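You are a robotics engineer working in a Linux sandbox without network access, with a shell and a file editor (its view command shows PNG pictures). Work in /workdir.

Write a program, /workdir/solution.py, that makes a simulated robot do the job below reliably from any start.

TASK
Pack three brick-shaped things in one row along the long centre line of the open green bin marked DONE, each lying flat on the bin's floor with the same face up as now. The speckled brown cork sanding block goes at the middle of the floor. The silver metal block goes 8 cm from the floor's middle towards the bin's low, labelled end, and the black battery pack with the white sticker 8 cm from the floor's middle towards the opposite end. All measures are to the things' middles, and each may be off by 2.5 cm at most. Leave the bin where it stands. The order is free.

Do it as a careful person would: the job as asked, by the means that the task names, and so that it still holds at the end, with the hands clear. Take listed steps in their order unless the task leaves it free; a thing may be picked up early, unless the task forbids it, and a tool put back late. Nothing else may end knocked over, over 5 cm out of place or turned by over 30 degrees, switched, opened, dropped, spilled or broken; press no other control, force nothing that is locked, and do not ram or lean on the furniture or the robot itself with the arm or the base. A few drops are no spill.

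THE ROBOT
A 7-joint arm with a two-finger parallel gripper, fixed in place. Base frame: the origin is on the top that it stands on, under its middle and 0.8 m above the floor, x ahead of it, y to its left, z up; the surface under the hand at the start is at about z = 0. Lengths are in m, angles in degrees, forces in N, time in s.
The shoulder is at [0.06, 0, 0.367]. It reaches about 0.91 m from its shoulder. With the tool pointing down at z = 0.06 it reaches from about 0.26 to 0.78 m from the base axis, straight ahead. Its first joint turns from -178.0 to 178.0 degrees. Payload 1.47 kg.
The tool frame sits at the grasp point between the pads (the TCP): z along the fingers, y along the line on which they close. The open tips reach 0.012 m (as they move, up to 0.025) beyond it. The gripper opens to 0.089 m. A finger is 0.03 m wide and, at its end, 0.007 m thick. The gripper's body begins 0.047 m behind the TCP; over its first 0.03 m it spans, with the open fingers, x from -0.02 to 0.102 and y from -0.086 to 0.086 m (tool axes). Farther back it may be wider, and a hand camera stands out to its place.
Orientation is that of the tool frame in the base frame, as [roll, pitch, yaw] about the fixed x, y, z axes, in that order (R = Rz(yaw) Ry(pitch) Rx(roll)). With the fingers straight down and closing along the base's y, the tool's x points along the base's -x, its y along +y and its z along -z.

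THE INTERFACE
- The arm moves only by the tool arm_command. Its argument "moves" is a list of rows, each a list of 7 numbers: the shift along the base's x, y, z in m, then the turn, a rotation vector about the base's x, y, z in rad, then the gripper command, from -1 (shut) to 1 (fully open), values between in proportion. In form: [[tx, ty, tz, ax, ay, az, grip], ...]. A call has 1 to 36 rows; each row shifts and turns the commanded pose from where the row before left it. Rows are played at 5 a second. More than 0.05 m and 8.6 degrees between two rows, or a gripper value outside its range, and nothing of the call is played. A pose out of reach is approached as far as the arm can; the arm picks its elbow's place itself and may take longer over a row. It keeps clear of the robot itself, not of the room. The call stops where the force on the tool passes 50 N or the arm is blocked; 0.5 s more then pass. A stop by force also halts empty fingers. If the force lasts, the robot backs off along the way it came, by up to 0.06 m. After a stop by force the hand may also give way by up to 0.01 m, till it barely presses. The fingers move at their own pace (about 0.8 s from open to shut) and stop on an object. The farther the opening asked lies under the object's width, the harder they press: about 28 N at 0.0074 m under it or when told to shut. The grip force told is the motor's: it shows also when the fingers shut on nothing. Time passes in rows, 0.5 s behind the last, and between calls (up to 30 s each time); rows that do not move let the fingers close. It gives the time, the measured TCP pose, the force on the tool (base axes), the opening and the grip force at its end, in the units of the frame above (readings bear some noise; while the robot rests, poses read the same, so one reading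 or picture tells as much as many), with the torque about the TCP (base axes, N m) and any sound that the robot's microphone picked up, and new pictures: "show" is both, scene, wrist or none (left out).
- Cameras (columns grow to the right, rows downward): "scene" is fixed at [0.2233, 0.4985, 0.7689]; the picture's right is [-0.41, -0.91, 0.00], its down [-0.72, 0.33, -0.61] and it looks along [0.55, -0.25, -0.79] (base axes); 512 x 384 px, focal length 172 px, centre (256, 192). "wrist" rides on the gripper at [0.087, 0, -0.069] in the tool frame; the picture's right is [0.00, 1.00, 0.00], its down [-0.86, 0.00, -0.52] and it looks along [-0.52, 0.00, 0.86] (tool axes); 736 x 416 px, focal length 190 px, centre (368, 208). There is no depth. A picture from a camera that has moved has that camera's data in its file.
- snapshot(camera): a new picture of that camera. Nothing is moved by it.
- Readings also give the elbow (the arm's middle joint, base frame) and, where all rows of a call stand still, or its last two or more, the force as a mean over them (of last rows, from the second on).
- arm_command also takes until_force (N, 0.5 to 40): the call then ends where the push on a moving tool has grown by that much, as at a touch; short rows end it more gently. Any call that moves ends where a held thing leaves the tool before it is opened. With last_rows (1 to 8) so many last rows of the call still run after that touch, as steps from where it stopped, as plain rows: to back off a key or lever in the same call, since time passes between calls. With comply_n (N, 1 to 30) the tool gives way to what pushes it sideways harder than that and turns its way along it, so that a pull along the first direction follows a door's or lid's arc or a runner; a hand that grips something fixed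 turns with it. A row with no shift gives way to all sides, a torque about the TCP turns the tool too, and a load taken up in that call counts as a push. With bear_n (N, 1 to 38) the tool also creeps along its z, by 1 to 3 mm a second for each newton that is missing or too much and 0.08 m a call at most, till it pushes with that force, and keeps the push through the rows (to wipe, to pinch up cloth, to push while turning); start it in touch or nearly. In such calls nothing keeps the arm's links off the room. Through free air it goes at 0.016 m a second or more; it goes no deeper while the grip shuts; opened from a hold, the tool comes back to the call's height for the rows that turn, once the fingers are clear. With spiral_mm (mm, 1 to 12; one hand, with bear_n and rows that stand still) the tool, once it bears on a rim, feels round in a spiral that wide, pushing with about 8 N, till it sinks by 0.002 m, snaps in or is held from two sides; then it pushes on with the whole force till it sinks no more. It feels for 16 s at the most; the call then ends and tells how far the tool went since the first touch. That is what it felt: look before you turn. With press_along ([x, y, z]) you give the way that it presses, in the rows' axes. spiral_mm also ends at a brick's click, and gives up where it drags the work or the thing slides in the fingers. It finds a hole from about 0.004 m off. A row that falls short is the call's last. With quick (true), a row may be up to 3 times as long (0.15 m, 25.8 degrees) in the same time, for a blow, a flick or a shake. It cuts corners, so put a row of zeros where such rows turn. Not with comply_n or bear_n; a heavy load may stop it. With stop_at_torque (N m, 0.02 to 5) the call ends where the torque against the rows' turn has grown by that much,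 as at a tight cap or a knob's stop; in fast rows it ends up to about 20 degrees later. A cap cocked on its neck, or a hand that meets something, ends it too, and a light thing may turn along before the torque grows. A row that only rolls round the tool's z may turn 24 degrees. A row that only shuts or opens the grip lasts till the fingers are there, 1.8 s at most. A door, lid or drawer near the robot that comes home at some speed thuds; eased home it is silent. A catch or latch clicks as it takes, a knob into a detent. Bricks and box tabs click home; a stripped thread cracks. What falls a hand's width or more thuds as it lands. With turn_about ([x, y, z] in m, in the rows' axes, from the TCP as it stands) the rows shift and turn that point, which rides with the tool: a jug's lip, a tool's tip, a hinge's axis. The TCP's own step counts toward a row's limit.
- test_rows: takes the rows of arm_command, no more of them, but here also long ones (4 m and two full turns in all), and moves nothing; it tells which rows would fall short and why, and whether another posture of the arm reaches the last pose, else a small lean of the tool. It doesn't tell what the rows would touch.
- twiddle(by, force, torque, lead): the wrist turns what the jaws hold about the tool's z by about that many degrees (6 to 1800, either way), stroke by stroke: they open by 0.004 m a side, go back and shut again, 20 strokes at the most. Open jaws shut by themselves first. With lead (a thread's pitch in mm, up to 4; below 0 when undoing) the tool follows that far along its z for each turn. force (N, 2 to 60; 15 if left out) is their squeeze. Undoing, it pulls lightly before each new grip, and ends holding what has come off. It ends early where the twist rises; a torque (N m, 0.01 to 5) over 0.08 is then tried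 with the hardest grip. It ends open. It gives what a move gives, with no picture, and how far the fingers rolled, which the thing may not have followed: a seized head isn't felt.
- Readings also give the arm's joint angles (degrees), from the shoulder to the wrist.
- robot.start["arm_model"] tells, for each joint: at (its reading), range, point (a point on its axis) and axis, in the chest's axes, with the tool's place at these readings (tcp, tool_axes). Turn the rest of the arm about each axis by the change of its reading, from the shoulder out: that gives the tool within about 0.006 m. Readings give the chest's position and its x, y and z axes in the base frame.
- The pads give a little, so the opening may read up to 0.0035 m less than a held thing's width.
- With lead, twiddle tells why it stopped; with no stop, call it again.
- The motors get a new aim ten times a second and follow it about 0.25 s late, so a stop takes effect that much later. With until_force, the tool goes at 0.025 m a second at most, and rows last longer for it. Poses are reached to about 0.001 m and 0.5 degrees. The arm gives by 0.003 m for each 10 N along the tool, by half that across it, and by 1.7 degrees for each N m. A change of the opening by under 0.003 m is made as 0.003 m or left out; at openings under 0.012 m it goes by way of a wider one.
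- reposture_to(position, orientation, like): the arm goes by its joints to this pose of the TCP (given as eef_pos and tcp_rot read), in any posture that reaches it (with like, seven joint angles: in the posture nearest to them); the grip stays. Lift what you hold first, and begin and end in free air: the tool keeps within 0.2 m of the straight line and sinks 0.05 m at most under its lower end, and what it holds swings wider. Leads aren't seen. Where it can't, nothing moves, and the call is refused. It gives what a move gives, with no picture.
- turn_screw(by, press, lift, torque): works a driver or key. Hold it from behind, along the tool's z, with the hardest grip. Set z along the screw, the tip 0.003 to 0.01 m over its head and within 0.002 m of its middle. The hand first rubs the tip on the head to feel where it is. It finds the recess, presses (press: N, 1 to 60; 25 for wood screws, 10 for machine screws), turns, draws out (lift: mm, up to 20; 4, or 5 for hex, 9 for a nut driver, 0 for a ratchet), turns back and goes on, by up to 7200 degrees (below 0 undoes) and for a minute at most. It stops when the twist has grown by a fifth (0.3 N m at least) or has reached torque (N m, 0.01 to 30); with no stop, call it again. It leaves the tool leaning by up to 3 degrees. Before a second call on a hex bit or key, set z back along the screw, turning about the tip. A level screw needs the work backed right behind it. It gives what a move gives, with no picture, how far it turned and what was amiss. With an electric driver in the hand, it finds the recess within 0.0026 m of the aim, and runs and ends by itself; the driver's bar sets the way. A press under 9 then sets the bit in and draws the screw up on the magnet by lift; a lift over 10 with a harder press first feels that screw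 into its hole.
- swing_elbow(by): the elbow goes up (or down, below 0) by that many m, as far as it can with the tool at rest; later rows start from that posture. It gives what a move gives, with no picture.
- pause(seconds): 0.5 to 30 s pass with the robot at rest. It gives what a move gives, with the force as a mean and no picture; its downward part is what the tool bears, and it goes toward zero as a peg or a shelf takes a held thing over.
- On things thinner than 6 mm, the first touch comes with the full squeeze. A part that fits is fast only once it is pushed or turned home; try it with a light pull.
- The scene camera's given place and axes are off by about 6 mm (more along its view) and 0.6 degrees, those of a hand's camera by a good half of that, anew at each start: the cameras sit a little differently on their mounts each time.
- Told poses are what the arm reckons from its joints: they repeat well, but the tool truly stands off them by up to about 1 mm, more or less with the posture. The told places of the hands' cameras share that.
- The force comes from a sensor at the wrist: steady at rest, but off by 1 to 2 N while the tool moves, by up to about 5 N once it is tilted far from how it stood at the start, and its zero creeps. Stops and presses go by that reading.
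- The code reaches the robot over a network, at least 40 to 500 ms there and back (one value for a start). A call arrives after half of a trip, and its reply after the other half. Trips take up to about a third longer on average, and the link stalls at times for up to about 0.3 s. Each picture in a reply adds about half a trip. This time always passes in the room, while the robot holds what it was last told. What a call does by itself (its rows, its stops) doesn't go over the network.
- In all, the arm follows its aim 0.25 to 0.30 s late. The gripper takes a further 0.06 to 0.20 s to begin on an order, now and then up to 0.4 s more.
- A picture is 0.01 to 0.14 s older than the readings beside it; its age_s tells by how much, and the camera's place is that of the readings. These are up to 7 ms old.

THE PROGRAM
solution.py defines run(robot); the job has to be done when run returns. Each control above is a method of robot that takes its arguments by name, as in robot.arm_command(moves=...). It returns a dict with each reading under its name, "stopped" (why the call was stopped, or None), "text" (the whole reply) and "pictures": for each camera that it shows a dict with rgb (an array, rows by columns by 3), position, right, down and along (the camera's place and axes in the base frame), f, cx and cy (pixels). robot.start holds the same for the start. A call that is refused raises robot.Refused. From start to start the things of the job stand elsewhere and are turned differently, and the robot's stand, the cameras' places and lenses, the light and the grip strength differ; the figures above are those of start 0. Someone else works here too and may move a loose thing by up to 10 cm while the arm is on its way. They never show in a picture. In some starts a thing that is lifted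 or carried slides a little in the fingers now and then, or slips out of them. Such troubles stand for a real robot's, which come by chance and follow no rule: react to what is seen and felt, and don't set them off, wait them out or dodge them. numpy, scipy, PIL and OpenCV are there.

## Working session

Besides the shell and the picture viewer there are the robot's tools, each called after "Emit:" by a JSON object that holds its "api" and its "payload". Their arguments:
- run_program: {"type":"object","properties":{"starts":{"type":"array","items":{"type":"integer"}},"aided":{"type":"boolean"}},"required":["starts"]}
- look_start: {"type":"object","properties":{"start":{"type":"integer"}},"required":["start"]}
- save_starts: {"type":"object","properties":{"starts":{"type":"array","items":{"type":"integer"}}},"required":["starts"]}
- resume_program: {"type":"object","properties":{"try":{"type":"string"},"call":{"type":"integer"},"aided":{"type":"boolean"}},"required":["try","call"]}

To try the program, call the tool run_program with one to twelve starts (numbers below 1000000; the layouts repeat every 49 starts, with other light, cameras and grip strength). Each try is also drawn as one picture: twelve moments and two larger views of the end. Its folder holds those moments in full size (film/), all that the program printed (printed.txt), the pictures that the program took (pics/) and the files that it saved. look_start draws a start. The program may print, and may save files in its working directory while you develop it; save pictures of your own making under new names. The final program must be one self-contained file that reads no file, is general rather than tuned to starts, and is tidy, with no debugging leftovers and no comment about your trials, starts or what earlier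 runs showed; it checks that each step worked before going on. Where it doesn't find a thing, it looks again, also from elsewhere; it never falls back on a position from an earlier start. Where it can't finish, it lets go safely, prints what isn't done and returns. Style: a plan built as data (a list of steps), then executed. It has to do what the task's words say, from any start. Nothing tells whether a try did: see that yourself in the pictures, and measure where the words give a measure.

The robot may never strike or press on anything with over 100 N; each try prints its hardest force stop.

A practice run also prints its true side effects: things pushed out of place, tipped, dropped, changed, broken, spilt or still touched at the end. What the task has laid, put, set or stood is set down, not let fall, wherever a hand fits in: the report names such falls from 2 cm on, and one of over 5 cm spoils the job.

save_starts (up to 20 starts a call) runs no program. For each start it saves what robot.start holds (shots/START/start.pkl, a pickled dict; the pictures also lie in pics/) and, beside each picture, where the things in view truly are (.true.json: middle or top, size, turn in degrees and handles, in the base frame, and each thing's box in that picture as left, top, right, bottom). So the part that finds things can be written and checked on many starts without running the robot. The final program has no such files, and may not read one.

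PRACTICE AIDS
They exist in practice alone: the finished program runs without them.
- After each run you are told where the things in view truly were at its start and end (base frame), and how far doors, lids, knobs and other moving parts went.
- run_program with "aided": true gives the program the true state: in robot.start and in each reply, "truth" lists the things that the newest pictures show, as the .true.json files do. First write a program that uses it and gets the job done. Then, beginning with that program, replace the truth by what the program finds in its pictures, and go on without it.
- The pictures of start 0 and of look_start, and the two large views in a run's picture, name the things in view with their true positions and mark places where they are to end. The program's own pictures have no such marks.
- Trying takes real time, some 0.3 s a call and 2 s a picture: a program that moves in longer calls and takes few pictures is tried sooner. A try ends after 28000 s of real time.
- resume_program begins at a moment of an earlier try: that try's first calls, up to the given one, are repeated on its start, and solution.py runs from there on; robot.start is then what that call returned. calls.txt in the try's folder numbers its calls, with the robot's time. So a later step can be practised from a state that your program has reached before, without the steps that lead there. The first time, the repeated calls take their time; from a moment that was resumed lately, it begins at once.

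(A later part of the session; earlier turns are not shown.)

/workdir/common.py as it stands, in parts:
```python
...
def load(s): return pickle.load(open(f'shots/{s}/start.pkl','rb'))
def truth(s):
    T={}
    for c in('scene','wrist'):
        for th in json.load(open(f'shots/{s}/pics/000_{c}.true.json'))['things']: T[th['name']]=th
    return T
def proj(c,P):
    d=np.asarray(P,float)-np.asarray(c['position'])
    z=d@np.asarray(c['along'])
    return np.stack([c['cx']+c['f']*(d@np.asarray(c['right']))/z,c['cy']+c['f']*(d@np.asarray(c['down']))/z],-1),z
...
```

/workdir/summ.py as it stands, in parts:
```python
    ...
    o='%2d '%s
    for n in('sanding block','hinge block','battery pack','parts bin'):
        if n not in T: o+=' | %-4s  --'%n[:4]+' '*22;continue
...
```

View /workdir/v/a.png

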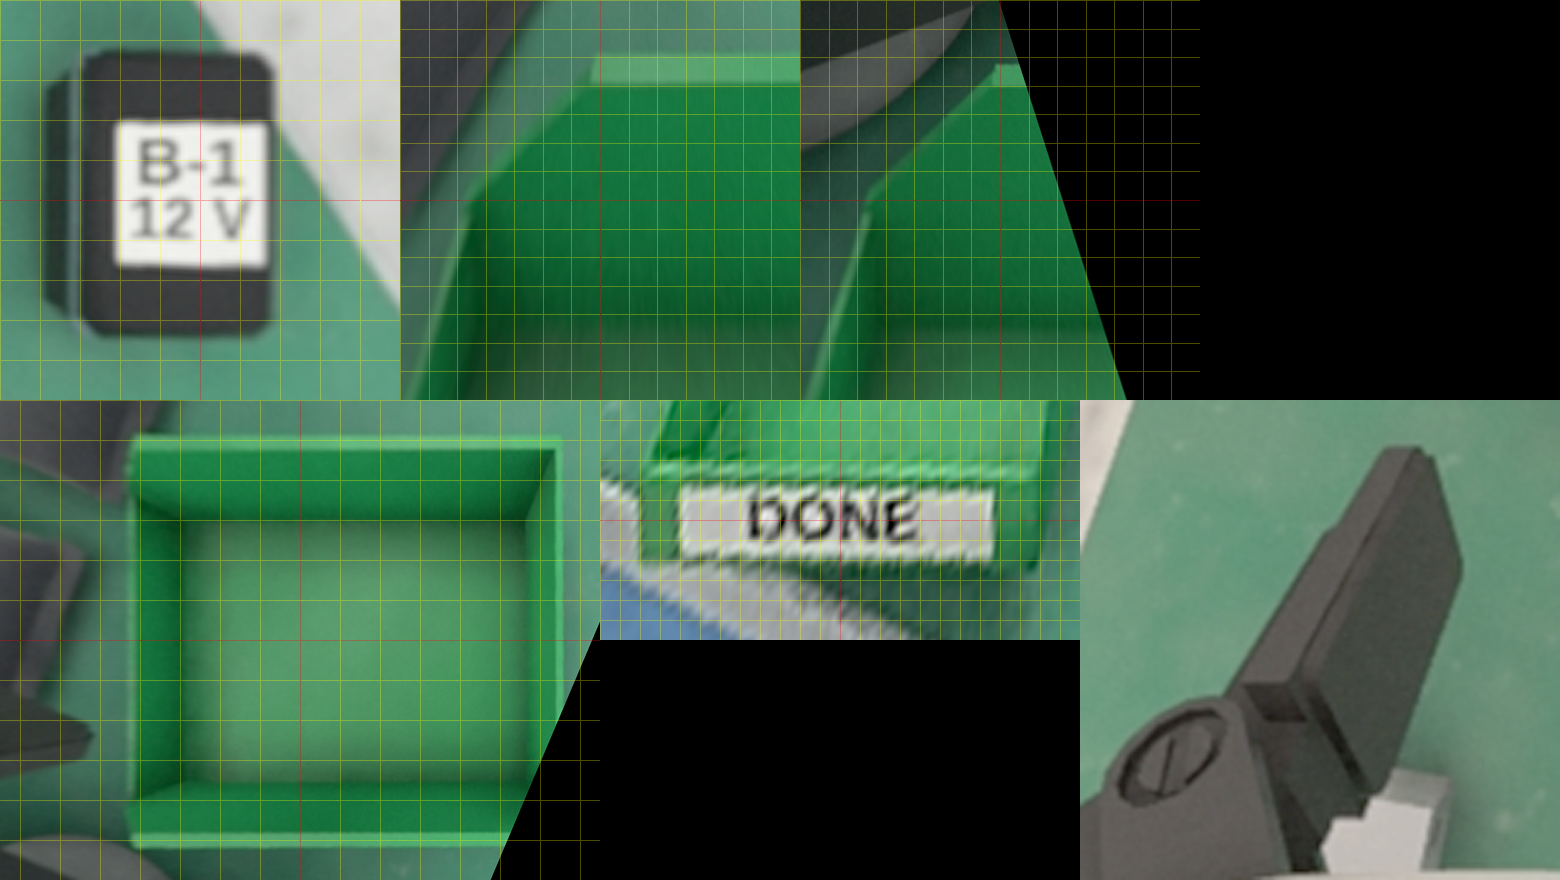

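```bash
cd /workdir
mkdir -p src; cat > src/a_head.py <<'E'
"""Packs the cork block, the silver block and the battery pack in a row in the green bin.

Things are found by fitting their known outlines to the camera pictures. Every handling is
planned as a list of steps against a model of the hand, the arm and the bench, and the steps
are then carried out and checked one by one. A thing that can't be gripped well where it lies
is first dragged or pushed to a better place.
"""
import itertools
from dataclasses import dataclass, field

import cv2
import numpy as np
from scipy.ndimage import maximum_filter
from scipy.spatial.transform import Rotation

# ---------------------------------------------------------------- geometry


def unit(vectors):
    return vectors / np.maximum(np.linalg.norm(vectors, axis=-1, keepdims=True), 1e-9)


def dot(a, b):
    return np.sum(a * b, axis=-1)


def wrap(degrees, period=360):
    return (degrees + period / 2) % period - period / 2


def grid(*axes):
    """All combinations of the given values, one to a row."""
    return np.array(list(itertools.product(*axes)), float)


def frame(x=0, y=0, z=0, roll=0, pitch=0, yaw=0):
    """The 4x4 pose with this position and these angles; arrays give a stack of poses."""
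    values = np.stack(np.broadcast_arrays(x, y, z, roll, pitch, yaw), -1).astype(float)
    shape = values.shape[:-1]
    turns = Rotation.from_euler("xyz", values[..., 3:].reshape(-1, 3), degrees=True)
    pose = np.zeros(shape + (4, 4))
    pose[..., :3, :3] = turns.as_matrix().reshape(shape + (3, 3))
    pose[..., :3, 3] = values[..., :3]
    pose[..., 3, 3] = 1
    return pose


def shifted(pose, offset):
    """The pose moved by an offset in base axes."""
    offset = np.asarray(offset, float)
    return frame(offset[..., 0], offset[..., 1], offset[..., 2]) @ pose


def turned(pose, vectors):
    return vectors @ np.swapaxes(pose[..., :3, :3], -1, -2)


def placed(pose, points):
    return turned(pose, points) + pose[..., None, :3, 3]


def place_of(pose):
    return pose[..., :3, 3]


def yaw_of(pose):
    return np.degrees(np.arctan2(pose[..., 1, 0], pose[..., 0, 0]))


inverse = np.linalg.inv
UP = np.array([0.0, 0.0, 1.0])
CORNERS = grid((-0.5, 0.5), (-0.5, 0.5), (-0.5, 0.5))


@dataclass
class Box:
    pose: np.ndarray
    size: np.ndarray

    def distance(self, points):
        """Signed distance of the points from the box."""
        beyond = np.abs((points - place_of(self.pose)) @ self.pose[:3, :3]) - np.asarray(self.size) / 2
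        outside = np.maximum(beyond, 0)
        deepest = np.maximum(np.maximum(beyond[..., 0], beyond[..., 1]), beyond[..., 2])
        return np.sqrt(np.einsum("...i,...i", outside, outside)) + np.minimum(deepest, 0)

    def ray_length(self, eye, rays):
        """How far each ray runs till it meets the box."""
        start = (eye - place_of(self.pose)) @ self.pose[:3, :3]
        along = rays @ self.pose[:3, :3] + 1e-9
        reach = np.sign(along) * np.asarray(self.size) / 2
        enter, leave = ((-reach - start) / along).max(-1), ((reach - start) / along).min(-1)
        return np.where((enter < leave) & (enter > 0), enter, np.inf)


# ---------------------------------------------------------------- the robot's own shape

SHOULDER = np.array([0.06, 0.0, 0.367])
UPPER_ARM, FOREARM = np.hypot(0.0525, 0.293), np.hypot(0.0775, 0.3425)
UPPER_ARM_BEND, FOREARM_BEND = np.arctan2(0.0525, 0.293), np.arctan2(0.0775, 0.3425)
WRIST_LENGTH, WRIST_OFFSET = 0.247, 0.076
FULL_OPENING = 0.089
FINGER_WIDTH, FINGER_THICKNESS = 0.03, 0.007
HAND_CAMERA = np.array([0.087, 0.0, -0.069])
CAMERA_SLANT = 31.0
PLATE = Box(frame(0, 0.045, 0.085), (0.28, 0.35, 0.03))
STAND_COLUMNS = (  # x, y, radius, top: pedestal, the arm's foot, pole, the pole's foot
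    (0.0, 0.0, 0.15, 0.07), (0.06, 0.0, 0.066, 0.42), (-0.11, 0.17, 0.03, 1.5), (-0.11, 0.17, 0.045, 0.13))


def tip_reach(opening):
    """How far the finger tips stand beyond the TCP at this opening."""
    return np.sqrt(0.055 ** 2 - (opening / 2 - 0.009) ** 2) - 0.030


def hand_spheres(opening):
    """Spheres that cover the hand, as rows of x, y, z and radius in tool axes; fingers first."""
    half, tip = opening / 2, tip_reach(opening)
    crank = np.arctan2(tip + 0.030, half - 0.009) - np.radians(25)
    knuckle = [(0, 0.035 + arm * np.cos(crank), -0.091 + arm * np.sin(crank), 0.009) for arm in (0.047, 0.03)]
    finger = [(x, half + out, tip - back, radius) for out, back, radius, xs in (
        (0.0035, 0.003, 0.004, np.linspace(-0.012, 0.012, 5)), (0.0035, 0.010, 0.004, np.linspace(-0.012, 0.012, 5)),
        (0.0065, 0.020, 0.007, (-0.009, 0, 0.009)), (0.0065, 0.031, 0.007, (-0.009, 0, 0.009)),
        (0.010, 0.043, 0.009, (-0.008, 0.008)), (0.017, 0.053, 0.010, (-0.007, 0.007)),
        (0.025, 0.062, 0.010, (-0.006, 0.006))) for x in xs]
    body = [(0, y, -0.071, 0.026) for y in (-0.028, 0, 0.028)] + [
        (0, -0.022, -0.10, 0.033), (0, 0.022, -0.10, 0.033), (0, -0.011, -0.135, 0.04), (0, 0.011, -0.135, 0.04),
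        (0, 0, -0.17, 0.045), (0, 0, -0.21, 0.045), (0, 0, -0.25, 0.045), (-0.044, 0, -0.099, 0.025),
        (0.093, 0, -0.083, 0.019), (0.07, 0, -0.10, 0.011), (0.05, 0, -0.112, 0.011)]
    side = np.array(finger + knuckle)
    return np.vstack([np.stack([side, side * [1, -1, 1, 1]], 1).reshape(-1, 4), body])


FINGER_SPHERES, TIP_SPHERES = 48, 32

E
cat > src/b_vision.py <<'E'
# ---------------------------------------------------------------- what is looked for


@dataclass
class Outline:
    """Points on a body's edges, where `inside` colour meets `outside` colour when the edge is a contour."""
    edges: np.ndarray  # per edge: start, end, the two face normals, the outward direction
    inside: str
    outside: str
    weight: float = 1.0

    def __post_init__(self):
        start, end, *normals = np.swapaxes(np.array(self.edges, float), 0, 1)
        lengths = np.linalg.norm(end - start, axis=1)
        counts = np.maximum(2, np.round(70 * lengths / lengths.sum())).astype(int)
        edge = np.repeat(np.arange(len(counts)), counts)
        share = np.concatenate([(np.arange(n) + 0.8) / (n + 0.6) for n in counts])
        self.points = start[edge] + share[:, None] * (end - start)[edge]
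        self.spans = ((end - start) / counts[:, None])[edge]
        self.first, self.second, self.outward = (n[edge] for n in normals)


def box_edges(size, middle=(0, 0, 0)):
    edges = []
    for a, b in itertools.combinations(CORNERS, 2):
        if np.sum(a != b) == 1:
            first, second = np.diag(a + b)[a == b]
            edges.append((a * size + middle, b * size + middle, first, second, first + second))
    return edges


def decal_edges(middle, across, along, normal):
    corners = [np.array(middle) + i * np.array(across) / 2 + j * np.array(along) / 2
               for i, j in ((-1, -1), (1, -1), (1, 1), (-1, 1))]
    return [(a, b, normal, (0, 0, 0), (a + b) / 2 - middle) for a, b in zip(corners, np.roll(corners, -1, 0))]


BIN_LENGTH, BIN_WIDTH, BIN_HEIGHT, BIN_LOW_END, BIN_CUT = 0.26, 0.20, 0.09, 0.05, 0.045
BIN_WALL, BIN_LIP, BIN_FLOOR = 0.004, 0.003, 0.004


def bin_edges():
    """The bin's edges; its frame lies under the floor's middle, with x towards the high end."""
    x, y, lip = BIN_LENGTH / 2, BIN_WIDTH / 2, BIN_LIP
    ahead, slope = np.array([1.0, 0, 0]), np.array([-1.0, 0, 1])
    edges = [((x + lip, -y, BIN_HEIGHT), (x + lip, y, BIN_HEIGHT), UP, ahead),
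             ((-x, -y, BIN_LOW_END), (-x, y, BIN_LOW_END), UP, -ahead),
             ((x, -y, 0), (x, y, 0), -UP, ahead), ((-x, -y, 0), (-x, y, 0), -UP, -ahead)]
    for sign in (-1, 1):
        side = np.array([0.0, sign, 0])
        edges += [((BIN_CUT - x, sign * (y + lip), BIN_HEIGHT), (x, sign * (y + lip), BIN_HEIGHT), UP, side),
                  ((BIN_CUT - x, sign * y, BIN_HEIGHT), (-x, sign * y, BIN_LOW_END), slope, side),
                  ((-x, sign * y, 0), (x, sign * y, 0), -UP, side),
                  ((x, sign * y, 0), (x, sign * y, BIN_HEIGHT), ahead, side),
                  ((-x, sign * y, 0), (-x, sign * y, BIN_LOW_END), -ahead, side)]
    return [(*edge, edge[2] + edge[3]) for edge in edges]


def bin_walls(pose):
    x, y, thick = BIN_LENGTH / 2, BIN_WIDTH / 2, BIN_WALL + BIN_LIP
    inset = (BIN_WALL - BIN_LIP) / 2
    walls = [Box(frame(x - inset, 0, BIN_HEIGHT / 2), (thick, BIN_WIDTH, BIN_HEIGHT)),
             Box(frame(BIN_WALL / 2 - x, 0, BIN_LOW_END / 2), (BIN_WALL, BIN_WIDTH, BIN_LOW_END))]
    for side in (inset - y, y - inset):
        walls += [Box(frame(BIN_CUT / 2, side, BIN_HEIGHT / 2), (BIN_LENGTH - BIN_CUT, thick, BIN_HEIGHT)),
                  Box(frame(BIN_CUT - x, side, 0.045, pitch=45), (0.066, thick, 0.066))]
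    return [Box(pose @ wall.pose, wall.size) for wall in walls]


def finger_outline(opening):
    size = (FINGER_WIDTH, FINGER_THICKNESS, 0.014)
    tip = tip_reach(opening)
    edges = [edge for side in (-1, 1)
             for edge in box_edges(size, (0, side * (opening + FINGER_THICKNESS) / 2, tip - size[2] / 2))
             if max(edge[0][2], edge[1][2]) > tip - 0.001]
    return Outline(edges, "black", "not black")


@dataclass(eq=False)
class Thing:
    name: str
    size: np.ndarray  # long side, short side, height
    outlines: list
    slot: float = 0.0  # its goal along the bin's centre line, towards the high end
    pose: np.ndarray = None

    @property
    def box(self):
        return Box(self.pose, self.size)


def make_things():
    def brick(name, size, slot, inside, outside, *marks):
        return Thing(name, np.array(size), [Outline(box_edges(size), inside, outside), *marks], slot)

    sticker = Outline(decal_edges((0, 0, 0.0225), (0.036, 0, 0), (0, 0.038, 0), UP), "white", "black")
    return [brick("cork sanding block", (0.11, 0.062, 0.03), 0.0, "cork", "not cork"),
            brick("silver block", (0.07, 0.045, 0.022), -0.08, "grey", "green"),
            brick("battery pack", (0.075, 0.05, 0.045), 0.08, "black", "not black", sticker)]


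def make_bin():
    label = decal_edges((-BIN_LENGTH / 2, 0, 0.022), (0, 0.155, 0), (0, 0, 0.035), (-1, 0, 0))
    outlines = [Outline(bin_edges(), "bin", "not bin"), Outline(label, "grey", "green", 0.3)]
    return Thing("bin", np.array([BIN_LENGTH, BIN_WIDTH, BIN_HEIGHT]), outlines)


# ---------------------------------------------------------------- pictures


def above(values, level, softness):
    return 0.5 + 0.5 * np.tanh((values - level) / softness)


def colour_maps(rgb):
    """For each kind of surface, how much each pixel looks like it (0 to 1)."""
    smooth = cv2.GaussianBlur(rgb.astype(np.float32), (0, 0), 0.6) + 8
    light = smooth[..., 1]
    red, blue = np.log(smooth[..., 0] / light), np.log(smooth[..., 2] / light)
    green = above(-red, 0.3, 0.08) * above(-blue, 0.04, 0.06)
    matlike = (red < -0.45) & (blue < -0.12) & (blue > -0.42) & (light > 55)
    known = matlike.mean() > 0.02
    mat_blue = np.median(blue[matlike]) if known else -0.27
    light = light / (np.percentile(light[matlike], 60) if known else 115.0)
    bin_green = green * above(-blue, 0.14 - mat_blue, 0.05)
    plain = above(-np.hypot(red, blue), -0.3, 0.08)
    maps = {"green": green, "bin": bin_green, "mat": green - bin_green, "plain": plain,
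            "cork": above(red, 0.02, 0.08) * above(-blue, 0.17, 0.06) * above(blue + 1.5 * red, -0.55, 0.1),
            "grey": plain * above(light, 0.62, 0.08), "white": plain * above(light, 1.0, 0.2),
            "black": above(-light, -0.72, 0.12) * above(red, -0.42, 0.1)}
    maps.update({"not " + name: 1 - maps[name] for name in ("bin", "cork", "black")})
    return {name: values.astype(np.float32) for name, values in maps.items()}


class View:
    """One picture with its camera; `hand` is the tool's pose and opening if the camera rides on it."""

    def __init__(self, picture, hand=None):
        self.told_eye = self.eye = np.array(picture["position"], float)
        self.axes = np.array([picture[name] for name in ("right", "down", "along")], float)
        self.focal, self.centre = picture["f"], np.array([picture["cx"], picture["cy"]]) - 0.5
        self.maps, self.blurs, self.hand = colour_maps(picture["rgb"]), {}, hand
        self.height, self.width = picture["rgb"].shape[:2]
        pixels = np.stack(np.meshgrid(np.arange(0.5, self.width, 2), np.arange(0.5, self.height, 2)), -1)
        self.rays = unit((pixels - self.centre) / self.focal @ self.axes[:2] + self.axes[2])
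        self.correct(np.zeros(3), 0.005)

    def correct(self, mount_error, doubt=0.0015):
        """Moves a hand camera to where it truly sits, and notes which pixels the hand covers."""
        self.open = np.ones(self.rays.shape[:2], bool)
        if self.hand is None:
            return
        tool, opening = self.hand
        self.eye = self.told_eye + tool[:3, :3] @ mount_error
        spheres = hand_spheres(opening)[:FINGER_SPHERES]
        towards = placed(tool, spheres[:, :3]) - self.eye
        self.open = (self.rays @ towards.T < np.sqrt(dot(towards, towards) - (spheres[:, 3] + doubt) ** 2)).all(-1)
        body_edge = self.project(placed(tool, np.array([[0.025, 0, -0.047 + doubt]])))[0, 1]
        self.open[int(body_edge / 2):] = False

    def project(self, points):
        seen = (points - self.eye) @ self.axes.T
        pixels = seen[..., :2] / np.maximum(seen[..., 2:], 1e-3) * self.focal + self.centre
        return np.where(seen[..., 2:] > 0.01, np.clip(pixels, -1e4, 1e4), -1e4)

    def colour(self, name, blur=0.0):
        level = int(np.round(2 * np.log2(max(blur, 0.5))))
        if (name, level) not in self.blurs:
            self.blurs[name, level] = cv2.GaussianBlur(self.maps[name], (0, 0), 2 ** (level / 2))
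        return self.blurs[name, level]

    def unhidden(self, boxes, nearer_than=np.inf):
        """The pixels that show neither the hand nor one of the boxes."""
        clear = self.open.copy()
        for box in boxes:
            corners = self.project(placed(box.pose, CORNERS * box.size)) / 2
            behind = corners.min() == -5e3
            (left, top), (right, bottom) = np.maximum([corners.min(0), corners.max(0) + 2 + behind * 1e4], 0).astype(int)
            window = np.s_[top:bottom, left:right]
            clear[window] &= box.ray_length(self.eye, self.rays[window]) >= nearer_than
        return cv2.resize(clear.astype(np.float32), (self.width, self.height))

    def read(self, image, points):
        return read(image, self.project(points))


def read(image, pixels):
    """The image's values at these pixels; 0 beyond its border."""
    flat = pixels.reshape(-1, pixels.shape[-2], 2).astype(np.float32)
    return cv2.remap(image, flat, None, cv2.INTER_LINEAR).reshape(pixels.shape[:-1])


def match(view, mask, outline, poses, scale):
    """For each pose: the share of the contour that the picture confirms, and the share in sight."""
    points = placed(poses, outline.points)
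    to_eye = view.eye - points
    contour = (dot(turned(poses, outline.first), to_eye) > 0) != (dot(turned(poses, outline.second), to_eye) > 0)
    pixels = view.project(points)
    span = (view.project(points + 0.01 * turned(poses, outline.spans)) - pixels) * 100
    normal = unit(span[..., ::-1] * [1, -1])
    normal *= np.sign(dot(normal, view.project(points + 1e-3 * turned(poses, outline.outward)) - pixels))[..., None]
    reach = np.clip(scale * view.focal / np.linalg.norm(to_eye, axis=-1).mean(), 1.3, 24)
    inner, outer = pixels - reach * normal, pixels + reach * normal
    lengths = contour * np.minimum(np.linalg.norm(span, axis=-1), 12 * view.focal * np.linalg.norm(outline.spans[0]))
    in_sight = lengths * read(mask, inner) * read(mask, outer)
    contrast = read(view.colour(outline.inside, 0.6 * reach), inner) * read(view.colour(outline.outside, 0.6 * reach), outer)
    total = lengths.sum(-1) + 1e-6
    return (in_sight * contrast).sum(-1) / total, in_sight.sum(-1) / total


@dataclass
class Fit:
    pose: np.ndarray
    support: float  # share of the contour in sight that the pictures confirm
    in_sight: float


class Fitter:
    """Fits outlines to a set of views, in which the boxes may hide part of them."""

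    def __init__(self, outlines, views, near, boxes=(), masked=True):
        self.outlines, self.views = outlines, views
        ranges = np.array([np.linalg.norm(view.eye - near) for view in views])
        self.masks = [view.unhidden(boxes, far) if masked else np.ones_like(view.maps["mat"])
                      for view, far in zip(views, ranges)]
        weights = [(1.0 if view.hand else 0.2) / far for view, far in zip(views, ranges)]
        self.weights = np.array(weights) / np.sum(weights)

    def scores(self, poses, scale):
        return sum(weight * outline.weight * np.array(match(view, mask, outline, poses, scale))
                   for view, mask, weight in zip(self.views, self.masks, self.weights) for outline in self.outlines)

    def best_of(self, poses, scale):
        confirmed, in_sight = self.scores(poses, scale)
        return poses[np.argmax(confirmed - 0.3 * in_sight)]

    def refine(self, pose, freedoms, scale):
        """Climbs to the best pose nearby; `freedoms` names the ways it may move, with their step per metre."""
        steps = grid(*[(0, -1, 1)] * len(freedoms)) * list(freedoms.values())
        while True:
            for size in (0.5, 0.2) if scale > 0.002 else (0.5, 0.25, 0.1):
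                nudges = frame(**dict(zip(freedoms, steps.T * scale * size)))
                for _ in range(5):
                    last, pose = pose, self.best_of(pose @ nudges, scale)
                    if np.array_equal(last, pose):
                        break
            if scale <= 0.002:
                break
            scale /= 2
        confirmed, in_sight = self.scores(pose[None], 0.003)[:, 0]
        return Fit(pose, confirmed / max(in_sight, 0.05), in_sight)


def sliding(thing):
    return {"x": 1, "y": 1, "yaw": np.degrees(2 / thing.size[0])}


def mount_error(views):
    """Where the hand camera sits, against its told place, as the fingers in its pictures show."""
    outline = finger_outline(views[0].hand[1])
    fitters = [Fitter([outline], [view], place_of(view.hand[0]), masked=False) for view in views]
    offset = np.zeros(3)
    for scale, step, count in ((0.003, 0.002, 4), (0.0015, 0.0007, 3), (0.0008, 0.00025, 3)):
        offsets = offset + step * grid(*[range(-count, count + 1)] * 3)
        scores = sum(fitter.scores(fitter.views[0].hand[0] @ frame(*offsets.T), scale)[0] for fitter in fitters)
        offset = offsets[np.argmax(scores)]
    return -offset, scores.max() / len(views)


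# ---------------------------------------------------------------- the bench from above

CELL = 0.005
CHART_CORNER = np.array([-0.8, -1.2])
CHART = np.stack(np.meshgrid(np.arange(-0.8, 1.3, CELL), np.arange(-1.2, 1.2, CELL)), -1)


def chart_points(height):
    return np.concatenate([CHART, np.full(CHART.shape[:2] + (1,), height)], -1)


def chart_value(chart, points):
    cells = np.clip(np.round((points[..., :2] - CHART_CORNER) / CELL).astype(int), 0, np.array(chart.shape[::-1]) - 1)
    return chart[cells[..., 1], cells[..., 0]]


def spread(chart, metres):
    return cv2.GaussianBlur(chart, (0, 0), metres / CELL)


def likely_places(thing, view, allowed, count):
    """The places on the chart where the view shows a patch of the thing's colours and size."""
    points = chart_points(thing.size[2] / (2 if thing.name == "bin" else 1))
    mask = view.unhidden([])
    patch = view.read(view.maps[thing.outlines[-1 if thing.name == "battery pack" else 0].inside] * mask, points)
    core = spread(patch, thing.size[1] / 4)
    response = core - spread(patch, thing.size[0] * 0.6)
    if thing.name == "battery pack":
        response = 4 * response * spread(view.read(view.maps["black"] * mask, points), 0.022)
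    peaks = (response == maximum_filter(response, int(thing.size[1] / CELL))) & (response > 0.12) & allowed
    return CHART[peaks][np.argsort(-response[peaks])[:count]]


def fit_near(thing, views, spot, boxes, floor=0.0):
    """The best fit of a thing that lies flat at about this spot, however it is turned."""
    is_bin = thing.name == "bin"
    height = 0.0 if is_bin else floor + thing.size[2] / 2
    fitter = Fitter(thing.outlines, views, np.array([*spot, height + 0.01]), boxes)
    scale = thing.size[1] / 8
    offsets = np.arange(-3, 4) * scale * (0.9 if is_bin else 1.1)
    x, y, yaw = grid(spot[0] + offsets, spot[1] + offsets, np.arange(0, 180, 15)).T
    fits = [fitter.refine(fitter.best_of(frame(x, y, height, yaw=yaw + flip), scale), sliding(thing), scale)
            for flip in ((0, 180) if is_bin else (0,))]
    return sorted(fits, key=lambda fit: -fit.support)

E
cat > tv.py <<'E'
import sys,time
from common import load,truth
exec(open('src/a_head.py').read()+open('src/b_vision.py').read())
names={'cork sanding block':('sanding block',0),'silver block':('hinge block',0),'battery pack':('battery pack',90),'bin':('parts bin',90)}
allowed=np.hypot(CHART[...,0]-.06,CHART[...,1])<1.0
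for s in range(int(sys.argv[1]),int(sys.argv[2])):
    d=load(s);T=truth(s);t0=time.time()
    w=View(d['pictures']['wrist'],(frame(*d['eef_pos'],*d['tcp_rot']),d['gripper_width']))
    m,q=mount_error([w])
    v=View(d['pictures']['scene']);o='%2d mount %s %.2f '%(s,np.round(m*1000,1),q)
    for th in [make_bin()]+make_things():
        fs=[fit_near(th,[v],p,[PLATE]) for p in likely_places(th,v,allowed,4)]
        fs.sort(key=lambda f:-f[0].support)
        n,dy=names[th.name]
        if not fs or n not in T: o+=' | --';continue
        f=fs[0][0];e=np.linalg.norm(place_of(f.pose)[:2]-T[n]['centre'][:2])
        o+=' | %3.0f %4.0f s%.2f/%.2f'%(e*1000,wrap(yaw_of(f.pose)-T[n]['yaw']-dy,360 if n=='parts bin' else 180),f.support,fs[0][1].support if n=='parts bin' else fs[1][0].support if len(fs)>1 else 0)
    print(o,'%.1fs'%(time.time()-t0))
E
python3 tv.py 0 49
```

```text
 0 mount [-2.5 -1.   2. ] 0.60  |   7    0 s0.72/0.38 |   5    1 s0.65/0.22 |   8    1 s0.80/0.48 |   7   -2 s0.56/0.26 0.7s
 1 mount [-2.   1.8  5. ] 0.81  |   7   -0 s0.74/0.60 |   4    0 s0.84/0.28 |   4   -1 s0.58/0.32 |   6    1 s0.46/0.18 0.6s
 2 mount [ 2.  -0.  -3.8] 0.53  |  10    1 s0.67/0.67 |  10    2 s0.63/0.00 |   9    2 s0.77/0.25 |  11   -1 s0.55/0.12 0.6s
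 3 mount [4.2 2.3 2. ] 0.67  |   8    1 s0.49/0.46 |   9    2 s0.83/0.83 |   6    0 s0.63/0.32 |   5   -1 s0.52/0.26 0.6s
 4 mount [-5.   1.3 10.8] 0.68  | -- |   7    0 s0.78/0.24 |   4   -4 s0.56/0.20 | 608   79 s0.56/0.53 0.6s
 5 mount [-3.3  1.6  5. ] 0.68  |   5   -2 s0.67/0.51 |   9    1 s0.74/0.74 |   7    0 s0.72/0.56 |   8    0 s0.63/0.16 0.6s
 6 mount [ 0.4 -2.3  9. ] 0.81  |   4    1 s0.77/0.42 |   8   -1 s0.76/0.76 |   6    0 s0.71/0.71 | 334   83 s0.66/0.45 0.6s
 7 mount [ 1.6 -1.3 -1. ] 0.74  |  10    0 s0.65/0.53 |   7   -0 s0.77/0.47 |  12    2 s0.67/0.52 |   9   -1 s0.47/0.23 0.6s
 8 mount [ 3.1  0.4 -5.1] 0.49  |   3   -1 s0.63/0.55 |   5    4 s0.55/0.00 |   2   -1 s0.76/0.42 |   2   -2 s0.45/0.13 0.6s
 9 mount [ 2.4 -1.  -6. ] 0.77  |  14    1 s0.66/0.54 |  19    3 s0.71/0.29 |  22    3 s0.71/0.71 |  12    0 s0.41/0.28 0.6s
10 mount [-1.8  2.3  7.3] 0.77  |  18  180 s0.63/0.62 |  23    2 s0.72/0.72 |  20   -1 s0.69/0.69 |  16   -2 s0.52/0.17 0.6s
11 mount [2.8 0.4 5.2] 0.73  |   6   -0 s0.64/0.34 |   4   -5 s0.75/0.24 |   4   -2 s0.78/0.49 | 493    4 s0.57/0.46 0.7s
12 mount [0.2 1.6 6.2] 0.59  |  29 -179 s0.63/0.60 |  15    0 s0.77/0.77 |  13   -0 s0.76/0.39 | 673  -49 s0.73/0.31 0.6s
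13 mount [ 0.8  0.2 -3.6] 0.77  |   4   -1 s0.68/0.59 |  15   -3 s0.74/0.43 |  16    2 s0.75/0.75 |   5    9 s0.40/0.16 0.7s
14 mount [2.3 2.  0.4] 0.79  |  10   -0 s0.75/0.39 |  10   -0 s0.70/0.38 |  10   -0 s0.81/0.45 |  14  -88 s0.39/0.11 0.7s
15 mount [-1.   1.   2.6] 0.82  |  13    1 s0.70/0.36 |  11    0 s0.83/0.31 |  13   -0 s0.76/0.38 |  10    5 s0.49/0.25 0.6s
16 mount [ 2.  -2.3  0.7] 0.70  |   6   -0 s0.77/0.34 |  12    1 s0.76/0.40 |  11    3 s0.76/0.76 |   5    2 s0.63/0.14 0.7s
17 mount [ 0.4 -0.7 -1. ] 0.74  |  10   -0 s0.69/0.36 |  15    3 s0.71/0.00 |  14    1 s0.74/0.74 |  11    8 s0.45/0.14 0.6s
18 mount [ 0.2 -1.8  2.2] 0.79  |  15 -179 s0.63/0.62 |  30    1 s0.65/0.42 |  24    0 s0.78/0.78 |   4    0 s0.54/0.22 0.7s
19 mount [-4.  -0.7  1.6] 0.55  |   6   -0 s0.55/0.53 |   5    0 s0.84/0.28 |   5    1 s0.74/0.41 | 222  -81 s0.65/0.46 0.7s
20 mount [-3.1 -4.4  3.6] 0.69  |   6    0 s0.63/0.58 |  13    4 s0.62/0.24 |   6   -2 s0.77/0.32 | 447  -56 s0.53/0.41 0.7s
21 mount [ 1.8 -1.  -1.6] 0.78  | -- |   9    1 s0.64/0.64 |   6   -1 s0.80/0.48 | 623    8 s0.56/0.49 0.7s
22 mount [-4.2 -5.   6.7] 0.81  |  14   -0 s0.75/0.42 |  11    1 s0.78/0.78 |  11    1 s0.75/0.75 | 281  -14 s0.70/0.59 0.7s
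23 mount [ 7.  -3.  -4.4] 0.81  |  15    0 s0.70/0.68 |  17    1 s0.76/0.29 |  14   -1 s0.79/0.23 | 241    4 s0.63/0.42 0.7s
24 mount [-0.   0.4 -1. ] 0.75  |  10    0 s0.81/0.45 |  10    6 s0.43/0.23 |  27  -33 s0.50/0.43 |  11    2 s0.53/0.02 0.7s
25 mount [ 0.4 -0.4  3.6] 0.77  |   3 -180 s0.47/0.47 |   5   -1 s0.76/0.41 |   2   -1 s0.82/0.37 | 834  -85 s0.23/0.00 0.6s
26 mount [-0.4  2.3  2.4] 0.77  | -- |  13    1 s0.79/0.27 | 790    1 s0.35/0.29 |  18    3 s0.46/0.28 0.6s
27 mount [-2.2  1.6 -2.5] 0.55  |   3   -0 s0.64/0.50 |  19   -2 s0.77/0.77 |  12   -1 s0.64/0.46 | 612   45 s0.73/0.61 0.6s
28 mount [ 0.4 -4.   6.6] 0.56  |  19   -1 s0.59/0.42 |  21    1 s0.75/0.75 |  18   -1 s0.75/0.16 |  14    1 s0.54/0.24 0.6s
29 mount [ 0.4 -0.4  1.3] 0.86  |   5    1 s0.75/0.75 |  15   -2 s0.67/0.34 |  17    2 s0.75/0.75 | 429    0 s0.51/0.48 0.6s
30 mount [ 1.   2.7 -0. ] 0.79  |  11   -0 s0.64/0.32 |  14    1 s0.73/0.42 |  13   -1 s0.72/0.39 |  10   -2 s0.54/0.21 0.6s
31 mount [-2.4 -0.4  7. ] 0.79  |   8    1 s0.77/0.57 |  19    1 s0.54/0.30 |  15    1 s0.79/0.27 |  13    1 s0.55/0.19 0.6s
32 mount [ 5.5  1.3 -4.7] 0.80  |  11    1 s0.58/0.44 |  11    0 s0.83/0.27 |   8   -1 s0.74/0.46 |  11    8 s0.36/0.25 0.5s
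33 mount [-0.7  1.8 -0.2] 0.75  |  15 -180 s0.58/0.52 |  13   -4 s0.64/0.30 | -- | 917    6 s0.18/0.10 0.6s
34 mount [-1.9 -4.4  4.7] 0.64  |   3   -1 s0.68/0.44 |  14    1 s0.72/0.72 |  11   -1 s0.72/0.46 |   0   -1 s0.42/0.19 0.5s
35 mount [ 3.8 -2.4 -4.4] 0.56  |   5  179 s0.50/0.50 |   6    1 s0.80/0.80 |   6    1 s0.52/0.43 |   3   -1 s0.52/0.15 0.5s
36 mount [-1.8 -4.2 -0. ] 0.75  |   5    0 s0.48/0.47 |  14    2 s0.81/0.37 |  13   -4 s0.62/0.52 |   4   -0 s0.69/0.26 0.6s
37 mount [-3. -5.  2.] 0.80  |  14    0 s0.64/0.35 |  14   -1 s0.74/0.74 |  10   -1 s0.73/0.38 |  12   -2 s0.46/0.28 0.5s
38 mount [-1.5  4.7  5.8] 0.80  |   5    0 s0.72/0.51 |   8    1 s0.72/0.27 |   7    0 s0.77/0.38 |   5   -2 s0.44/0.23 0.5s
39 mount [-1.  -1.6 -1.3] 0.78  |   5   -0 s0.72/0.53 |   7    0 s0.82/0.48 | 1225    2 s0.44/0.26 |  16   -0 s0.49/0.23 0.6s
40 mount [-0.2 -0.2 -0.7] 0.75  |   9    1 s0.74/0.74 |   8    0 s0.80/0.33 |   7    0 s0.75/0.29 |   6   -1 s0.47/0.29 0.5s
41 mount [-0.4 -2.3  6.7] 0.80  |   8   -0 s0.73/0.39 |   3    1 s0.74/0.74 |   6    0 s0.71/0.71 |   5    1 s0.60/0.17 0.5s
42 mount [ 0.4 -0.  -2.7] 0.79  |  15   -0 s0.78/0.59 |  14    2 s0.68/0.68 |  12    0 s0.72/0.51 | 248   13 s0.67/0.46 0.5s
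43 mount [-1.6 -4.   0.8] 0.77  |  25    2 s0.69/0.52 |  10   -1 s0.73/0.25 |  10   -0 s0.74/0.34 | 506  -14 s0.58/0.28 0.6s
44 mount [-3.  -0.7  0.8] 0.79  |   3    1 s0.74/0.41 |   5   -0 s0.68/0.25 |   5    0 s0.81/0.49 | 183  -51 s0.46/0.41 0.6s
45 mount [-1.8  0.7  1.3] 0.82  |   9   -0 s0.62/0.45 |   9    1 s0.70/0.25 |   8    1 s0.77/0.41 |   8   -3 s0.52/0.15 0.6s
46 mount [-2.  -1.   5.6] 0.82  |  10    0 s0.65/0.52 |   7    0 s0.70/0.19 |   5   -1 s0.72/0.30 |  18   -2 s0.35/0.16 0.6s
47 mount [ 1.  -1.6 -1. ] 0.67  |  12    1 s0.76/0.62 |   7    0 s0.83/0.39 |   7   -1 s0.57/0.37 |   7    1 s0.65/0.24 0.6s
48 mount [-2.4 -0.2  2.4] 0.77  |   3    0 s0.74/0.41 |   4    0 s0.81/0.81 |   5    2 s0.51/0.49 |   4    1 s0.51/0.50 0.6s
```

```bash
cd /workdir; python3 - <<'E'
s=open('src/b_vision.py').read()
s=s.replace('''@dataclass(eq=False)
class Thing:
    name: str
    size: np.ndarray  # long side, short side, height
    outlines: list
    slot: float = 0.0  # its goal along the bin's centre line, towards the high end
    pose: np.ndarray = None

    @property
    def box(self):
        return Box(self.pose, self.size)
''','''@dataclass(eq=False)
class Thing:
    name: str
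    size: np.ndarray  # long side, short side, height
    outlines: list
    fill: np.ndarray  # points that show the colour inside its first outline
    slot: float = None  # its goal along the bin's centre line, towards the high end
    pose: np.ndarray = None
    doubt: float = np.inf  # how far off the pose may be
    set_down: bool = False

    @property
    def is_bin(self):
        return self.slot is None

    def boxes(self):
        if self.pose is None:
            return []
        return bin_walls(self.pose) if self.is_bin else [Box(self.pose, self.size)]
''')
s=s.replace('''        return Thing(name, np.array(size), [Outline(box_edges(size), inside, outside), *marks], slot)
''','''        fill = grid((-0.37, 0.37) if marks else np.linspace(-0.37, 0.37, 5), (-0.3, 0, 0.3), (0.5,)) * size
        return Thing(name, np.array(size), [Outline(box_edges(size), inside, outside), *marks], fill, slot)
''')
s=s.replace('''    return Thing("bin", np.array([BIN_LENGTH, BIN_WIDTH, BIN_HEIGHT]), outlines)''','''    fill = grid(np.linspace(-0.1, 0.11, 6), np.linspace(-0.085, 0.085, 5), (0.045,))
    return Thing("bin", np.array([BIN_LENGTH, BIN_WIDTH, BIN_HEIGHT]), outlines, fill)''')
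i=s.index('@dataclass\nclass Fit:');j=s.index('def mount_error')
s=s[:i]+'''@dataclass
class Fit:
    pose: np.ndarray
    support: float  # how well the pictures bear it out, 0 to 1
    in_sight: float  # share of its contour that isn't hidden
    doubt: float


class Fitter:
    """Fits a thing's outlines to a set of views, in which the boxes may hide part of it."""

    def __init__(self, thing, views, near, boxes):
        self.thing, self.views = thing, views
        ranges = [np.linalg.norm(view.eye - near) for view in views]
        self.masks = [view.unhidden(boxes, np.inf if thing.is_bin else far) for view, far in zip(views, ranges)]
        doubts = np.array([0.001 + 0.01 * far if view.hand else 0.01 + 0.01 * far for view, far in zip(views, ranges)])
        self.weights, self.doubt = 1 / doubts / np.sum(1 / doubts), doubts.min()

    def contours(self, poses, scale):
        """Per outline and pose, the shares confirmed and in sight."""
        return sum(weight * np.array([match(view, mask, outline, poses, scale) for outline in self.thing.outlines])
                   for view, mask, weight in zip(self.views, self.masks, self.weights))

    def filled(self, poses):
        points, shown, in_sight = placed(poses, self.thing.fill), 0.01, 0.02
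        for view, mask, weight in zip(self.views, self.masks, self.weights):
            seen = weight * view.read(mask, points)
            shown += np.mean(seen * view.read(view.maps[self.thing.outlines[0].inside], points), -1)
            in_sight += np.mean(seen, -1)
        return shown / in_sight

    def best_of(self, poses, scale):
        confirmed, in_sight = np.tensordot([outline.weight for outline in self.thing.outlines],
                                           self.contours(poses, scale), 1)
        return poses[np.argmax(confirmed - 0.2 * in_sight + (scale > 0.004) * 0.5 * self.filled(poses))]

    def judge(self, pose):
        confirmed, in_sight = self.contours(pose[None], max(0.003, 0.4 * self.doubt))[..., 0].T
        weights = np.array([outline.weight for outline in self.thing.outlines])
        support = weights @ confirmed / (weights @ in_sight + 0.04) * min(1, self.filled(pose[None])[0] / 0.8)
        return Fit(pose, support, in_sight[0], self.doubt / max(in_sight[0], 0.1) ** 2)

    def refine(self, pose, scale, freedoms=("x", "y", "yaw")):
        """Climbs to the best pose nearby, from coarse to fine, moving it in its own axes."""
        units = [1 if name in "xyz" else np.degrees(2 / self.thing.size[0]) for name in freedoms]
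        steps = grid(*[(0, -1, 1)] * len(freedoms)) * units
        while scale > 0.001:
            for size in (0.5, 0.2):
                nudges = frame(**dict(zip(freedoms, steps.T * scale * size)))
                for _ in range(6):
                    last, pose = pose, self.best_of(pose @ nudges, scale)
                    if np.array_equal(last, pose):
                        break
            scale /= 2
        return self.judge(pose)


'''+s[j:]
s=s.replace('''    outline = finger_outline(views[0].hand[1])
    fitters = [Fitter([outline], [view], place_of(view.hand[0]), masked=False) for view in views]
    offset = np.zeros(3)
''','''    outlines = [finger_outline(view.hand[1]) for view in views]
    whole, offset = np.ones_like(views[0].maps["mat"]), np.zeros(3)
''')
s=s.replace('''        scores = sum(fitter.scores(fitter.views[0].hand[0] @ frame(*offsets.T), scale)[0] for fitter in fitters)
''','''        scores = sum(match(view, whole, outline, view.hand[0] @ frame(*offsets.T), scale)[0]
                     for view, outline in zip(views, outlines))
''')
i=s.index('def likely_places')
s=s[:i]+'''def likely_places(thing, view, allowed, count=4):
    """The places on the chart where the view shows a patch of the thing's colours and size."""
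    points = chart_points(thing.size[2] / (2 if thing.is_bin else 1))
    mask = view.unhidden([])
    body, mark = (view.read(view.maps[outline.inside] * mask, points) for outline in (thing.outlines[0], thing.outlines[-1]))
    if thing.is_bin or len(thing.outlines) == 1:
        response = spread(body, thing.size[1] / 4) - spread(body, thing.size[0] * 0.6)
    else:
        response = 4 * (spread(mark, 0.012) - spread(mark, 0.045)) * spread(body, 0.022)
    peaks = (response == maximum_filter(response, int(thing.size[1] / CELL))) & (response > 0.12) & allowed
    return CHART[peaks][np.argsort(-response[peaks])[:count]]


def fit_near(thing, views, spot, boxes):
    """Fits a thing that lies flat at about this spot, however it is turned; the best fit comes first."""
    fitter = Fitter(thing, views, spot, boxes)
    scale = thing.size[1] / 8
    offsets = np.arange(-3, 4) * scale
    x, y, yaw = grid(spot[0] + offsets, spot[1] + offsets, np.arange(0, 180, 15)).T
    fits = [fitter.refine(fitter.best_of(frame(x, y, spot[2], yaw=yaw), scale), scale)]
    if thing.is_bin:
        fits += [fitter.refine(fits[0].pose @ frame(yaw=turn), scale) for turn in (90, 180, 270)]
    return sorted(fits, key=lambda fit: -fit.support)

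'''
open('src/b_vision.py','w').write(s)
t=open('tv.py').read()
t=t.replace("fit_near(th,[v],p,[PLATE])","fit_near(th,[v],np.r_[p,0 if th.is_bin else th.size[2]/2],[] if th.is_bin else [PLATE])").replace("o='%2d mount %s %.2f '%(s,np.round(m*1000,1),q)","o='%2d'%s")
t=t.replace("fs[1][0].support if len(fs)>1 else 0)","max([g[0].support for g in fs if np.linalg.norm(place_of(g[0].pose)-place_of(f.pose))>.03]+[0]))")
open('tv.py','w').write(t)
E
python3 tv.py 0 49
```

```text
 0 |   7    0 s0.70/0.38 |   5    2 s0.66/0.07 |   8    1 s0.79/0.38 |   7   -2 s0.54/0.19 0.7s
 1 |   7   -0 s0.77/0.67 |   4    0 s0.82/0.19 |   4   -0 s0.73/0.32 |   6    1 s0.44/0.20 0.7s
 2 |  10    2 s0.71/0.44 |  10    2 s0.69/0.00 |   9    2 s0.79/0.25 |  11   -1 s0.52/0.09 0.6s
 3 |   6 -179 s0.51/0.49 |   9    1 s0.81/0.17 |   6    0 s0.71/0.33 |   5    1 s0.49/0.17 0.7s
 4 | -- |   7    0 s0.79/0.13 |   5   -4 s0.63/0.22 |   3   -1 s0.55/0.24 0.6s
 5 |   5   -2 s0.76/0.58 |   9    1 s0.76/0.00 |   8    0 s0.77/0.47 |   8    0 s0.59/0.12 0.6s
 6 |   5    1 s0.75/0.42 |   8   -1 s0.76/0.11 |   5    0 s0.67/0.30 | 365   -4 s0.56/0.47 0.6s
 7 |  10    0 s0.76/0.67 |   7   -0 s0.82/0.45 |  12    3 s0.71/0.50 |   9   -1 s0.52/0.24 0.6s
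 8 |   3   -1 s0.66/0.62 |   5    4 s0.69/0.00 |   2   -1 s0.74/0.40 |   2   -2 s0.55/0.07 0.6s
 9 |  14    1 s0.61/0.57 |  20    4 s0.69/0.11 |  21    4 s0.70/0.26 |  12    1 s0.42/0.24 0.6s
10 |  18 -180 s0.70/0.63 |  23    3 s0.77/0.02 |  20   -1 s0.72/0.34 |  15   -2 s0.54/0.20 0.6s
11 |   6   -0 s0.72/0.39 |   3   -2 s0.63/0.16 |   4   -2 s0.73/0.49 |   6    5 s0.45/0.24 0.6s
12 |  29 -179 s0.67/0.60 |  15    0 s0.80/0.00 |  13    0 s0.81/0.35 | 676  -48 s0.60/0.21 0.6s
13 |   4   -1 s0.67/0.58 |  15   -3 s0.70/0.42 |  16    2 s0.73/0.28 |   5    9 s0.45/0.16 0.7s
14 |  11   -0 s0.74/0.39 |  10   -0 s0.78/0.07 |  10   -0 s0.85/0.35 |  15   -2 s0.36/0.07 0.6s
15 |  12    0 s0.71/0.37 |  11    0 s0.78/0.21 |  13   -0 s0.72/0.36 |  11    1 s0.43/0.24 0.6s
16 |   7    0 s0.84/0.45 |  12    2 s0.73/0.41 |  11    2 s0.81/0.38 |   5    1 s0.66/0.16 0.6s
17 |  10   -1 s0.76/0.56 |  15    3 s0.73/0.00 |  14    0 s0.77/0.27 |  11    7 s0.43/0.14 0.5s
18 |  15 -179 s0.70/0.69 |  30    0 s0.63/0.40 |  24    0 s0.78/0.23 |   4   -0 s0.56/0.22 0.6s
19 |   6   -0 s0.57/0.55 |   4    0 s0.81/0.20 |   5    1 s0.74/0.35 |   5   -7 s0.44/0.27 0.7s
20 |  41 -180 s0.66/0.62 |  13    4 s0.67/0.03 |   6   -2 s0.80/0.19 |   3   -3 s0.44/0.29 0.7s
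21 | -- |   9    1 s0.72/0.01 |   6   -1 s0.78/0.46 |  18   -2 s0.50/0.23 0.7s
22 |  14   -0 s0.79/0.52 |  11    1 s0.80/0.16 |  11    1 s0.80/0.33 | 362   84 s0.23/0.20 0.7s
23 |  15    0 s0.74/0.72 |  17    0 s0.73/0.10 |  14   -0 s0.74/0.34 | 237    3 s0.58/0.46 0.7s
24 |  10    0 s0.81/0.49 |  10    7 s0.43/0.07 |  27  -33 s0.51/0.42 |  11    1 s0.50/0.00 0.6s
25 |   2   -0 s0.58/0.57 |   5   -1 s0.74/0.33 |   2   -1 s0.75/0.33 | 839  -87 s0.23/0.00 0.6s
26 | -- |  13    1 s0.76/0.28 | 788    2 s0.36/0.28 |  18    4 s0.53/0.28 0.7s
27 |   3   -1 s0.68/0.56 |  18   -2 s0.75/0.19 |  12   -1 s0.72/0.46 | 612   47 s0.52/0.22 0.7s
28 |  19   -2 s0.74/0.54 |  21    2 s0.75/0.00 |  18   -1 s0.78/0.23 |  14    1 s0.63/0.29 0.6s
29 |   5    1 s0.71/0.64 |  16   -2 s0.67/0.41 |  18    1 s0.74/0.34 |   5   -3 s0.44/0.18 0.7s
30 |  11   -0 s0.73/0.39 |  14    1 s0.80/0.14 |  14   -1 s0.72/0.39 |  10   -1 s0.48/0.23 0.7s
31 |   8    1 s0.80/0.60 |  20    2 s0.67/0.02 |  15    1 s0.77/0.30 |  14    0 s0.58/0.22 0.7s
32 |  10    1 s0.59/0.49 |  11    0 s0.81/0.15 |   8   -1 s0.78/0.40 |  12    8 s0.29/0.25 0.7s
33 |  15 -180 s0.62/0.54 |  13   -3 s0.58/0.18 | -- | 908    9 s0.17/0.15 0.7s
34 |   3   -1 s0.78/0.52 |  14    1 s0.76/0.00 |  11   -1 s0.80/0.48 |   0   -1 s0.48/0.21 0.6s
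35 |   5  180 s0.58/0.56 |   6   -0 s0.84/0.00 |   5    0 s0.52/0.40 |   3   -1 s0.48/0.13 0.7s
36 |  18 -179 s0.56/0.52 |  14    2 s0.78/0.36 |  13   -5 s0.68/0.48 |   4    0 s0.66/0.23 0.7s
37 |  15    0 s0.66/0.36 |  14   -1 s0.71/0.17 |  10   -0 s0.73/0.36 |  12   -1 s0.46/0.28 0.7s
38 |   5    0 s0.81/0.60 |   8    1 s0.76/0.01 |   8    0 s0.77/0.38 |   5   -2 s0.46/0.28 0.7s
39 |   5   -0 s0.75/0.59 |   7    0 s0.77/0.22 | 1219    1 s0.40/0.25 |  16   -0 s0.53/0.27 0.7s
40 |   9    1 s0.77/0.41 |   8    0 s0.79/0.03 |   7    0 s0.79/0.28 |   5   -1 s0.49/0.27 0.7s
41 |   8   -0 s0.73/0.41 |   3    1 s0.75/0.08 |   6    0 s0.70/0.41 |   5    1 s0.56/0.17 0.7s
42 |  15   -0 s0.76/0.63 |  14    2 s0.74/0.09 |  12    0 s0.74/0.50 | 248   14 s0.43/0.42 0.7s
43 |  26    2 s0.50/0.29 |  10   -1 s0.75/0.09 |  10   -0 s0.76/0.34 | 505  -16 s0.33/0.22 0.7s
44 |   2    1 s0.78/0.43 |   5   -0 s0.73/0.13 |   5    0 s0.75/0.55 |   1   -8 s0.41/0.20 0.7s
45 |   9   -0 s0.62/0.52 |   9    2 s0.77/0.07 |   7   -0 s0.73/0.37 |   8   -3 s0.50/0.16 0.7s
46 |  10    0 s0.72/0.59 |   7   -0 s0.73/0.05 |   6   -1 s0.76/0.29 |  18   -2 s0.31/0.18 0.7s
47 |  12    1 s0.77/0.66 |   6    0 s0.83/0.31 |   7   -1 s0.65/0.36 |   7    2 s0.65/0.19 0.7s
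48 |   3    0 s0.77/0.43 |   4    0 s0.77/0.26 |   5    1 s0.56/0.49 |   4    1 s0.49/0.26 0.7s
```

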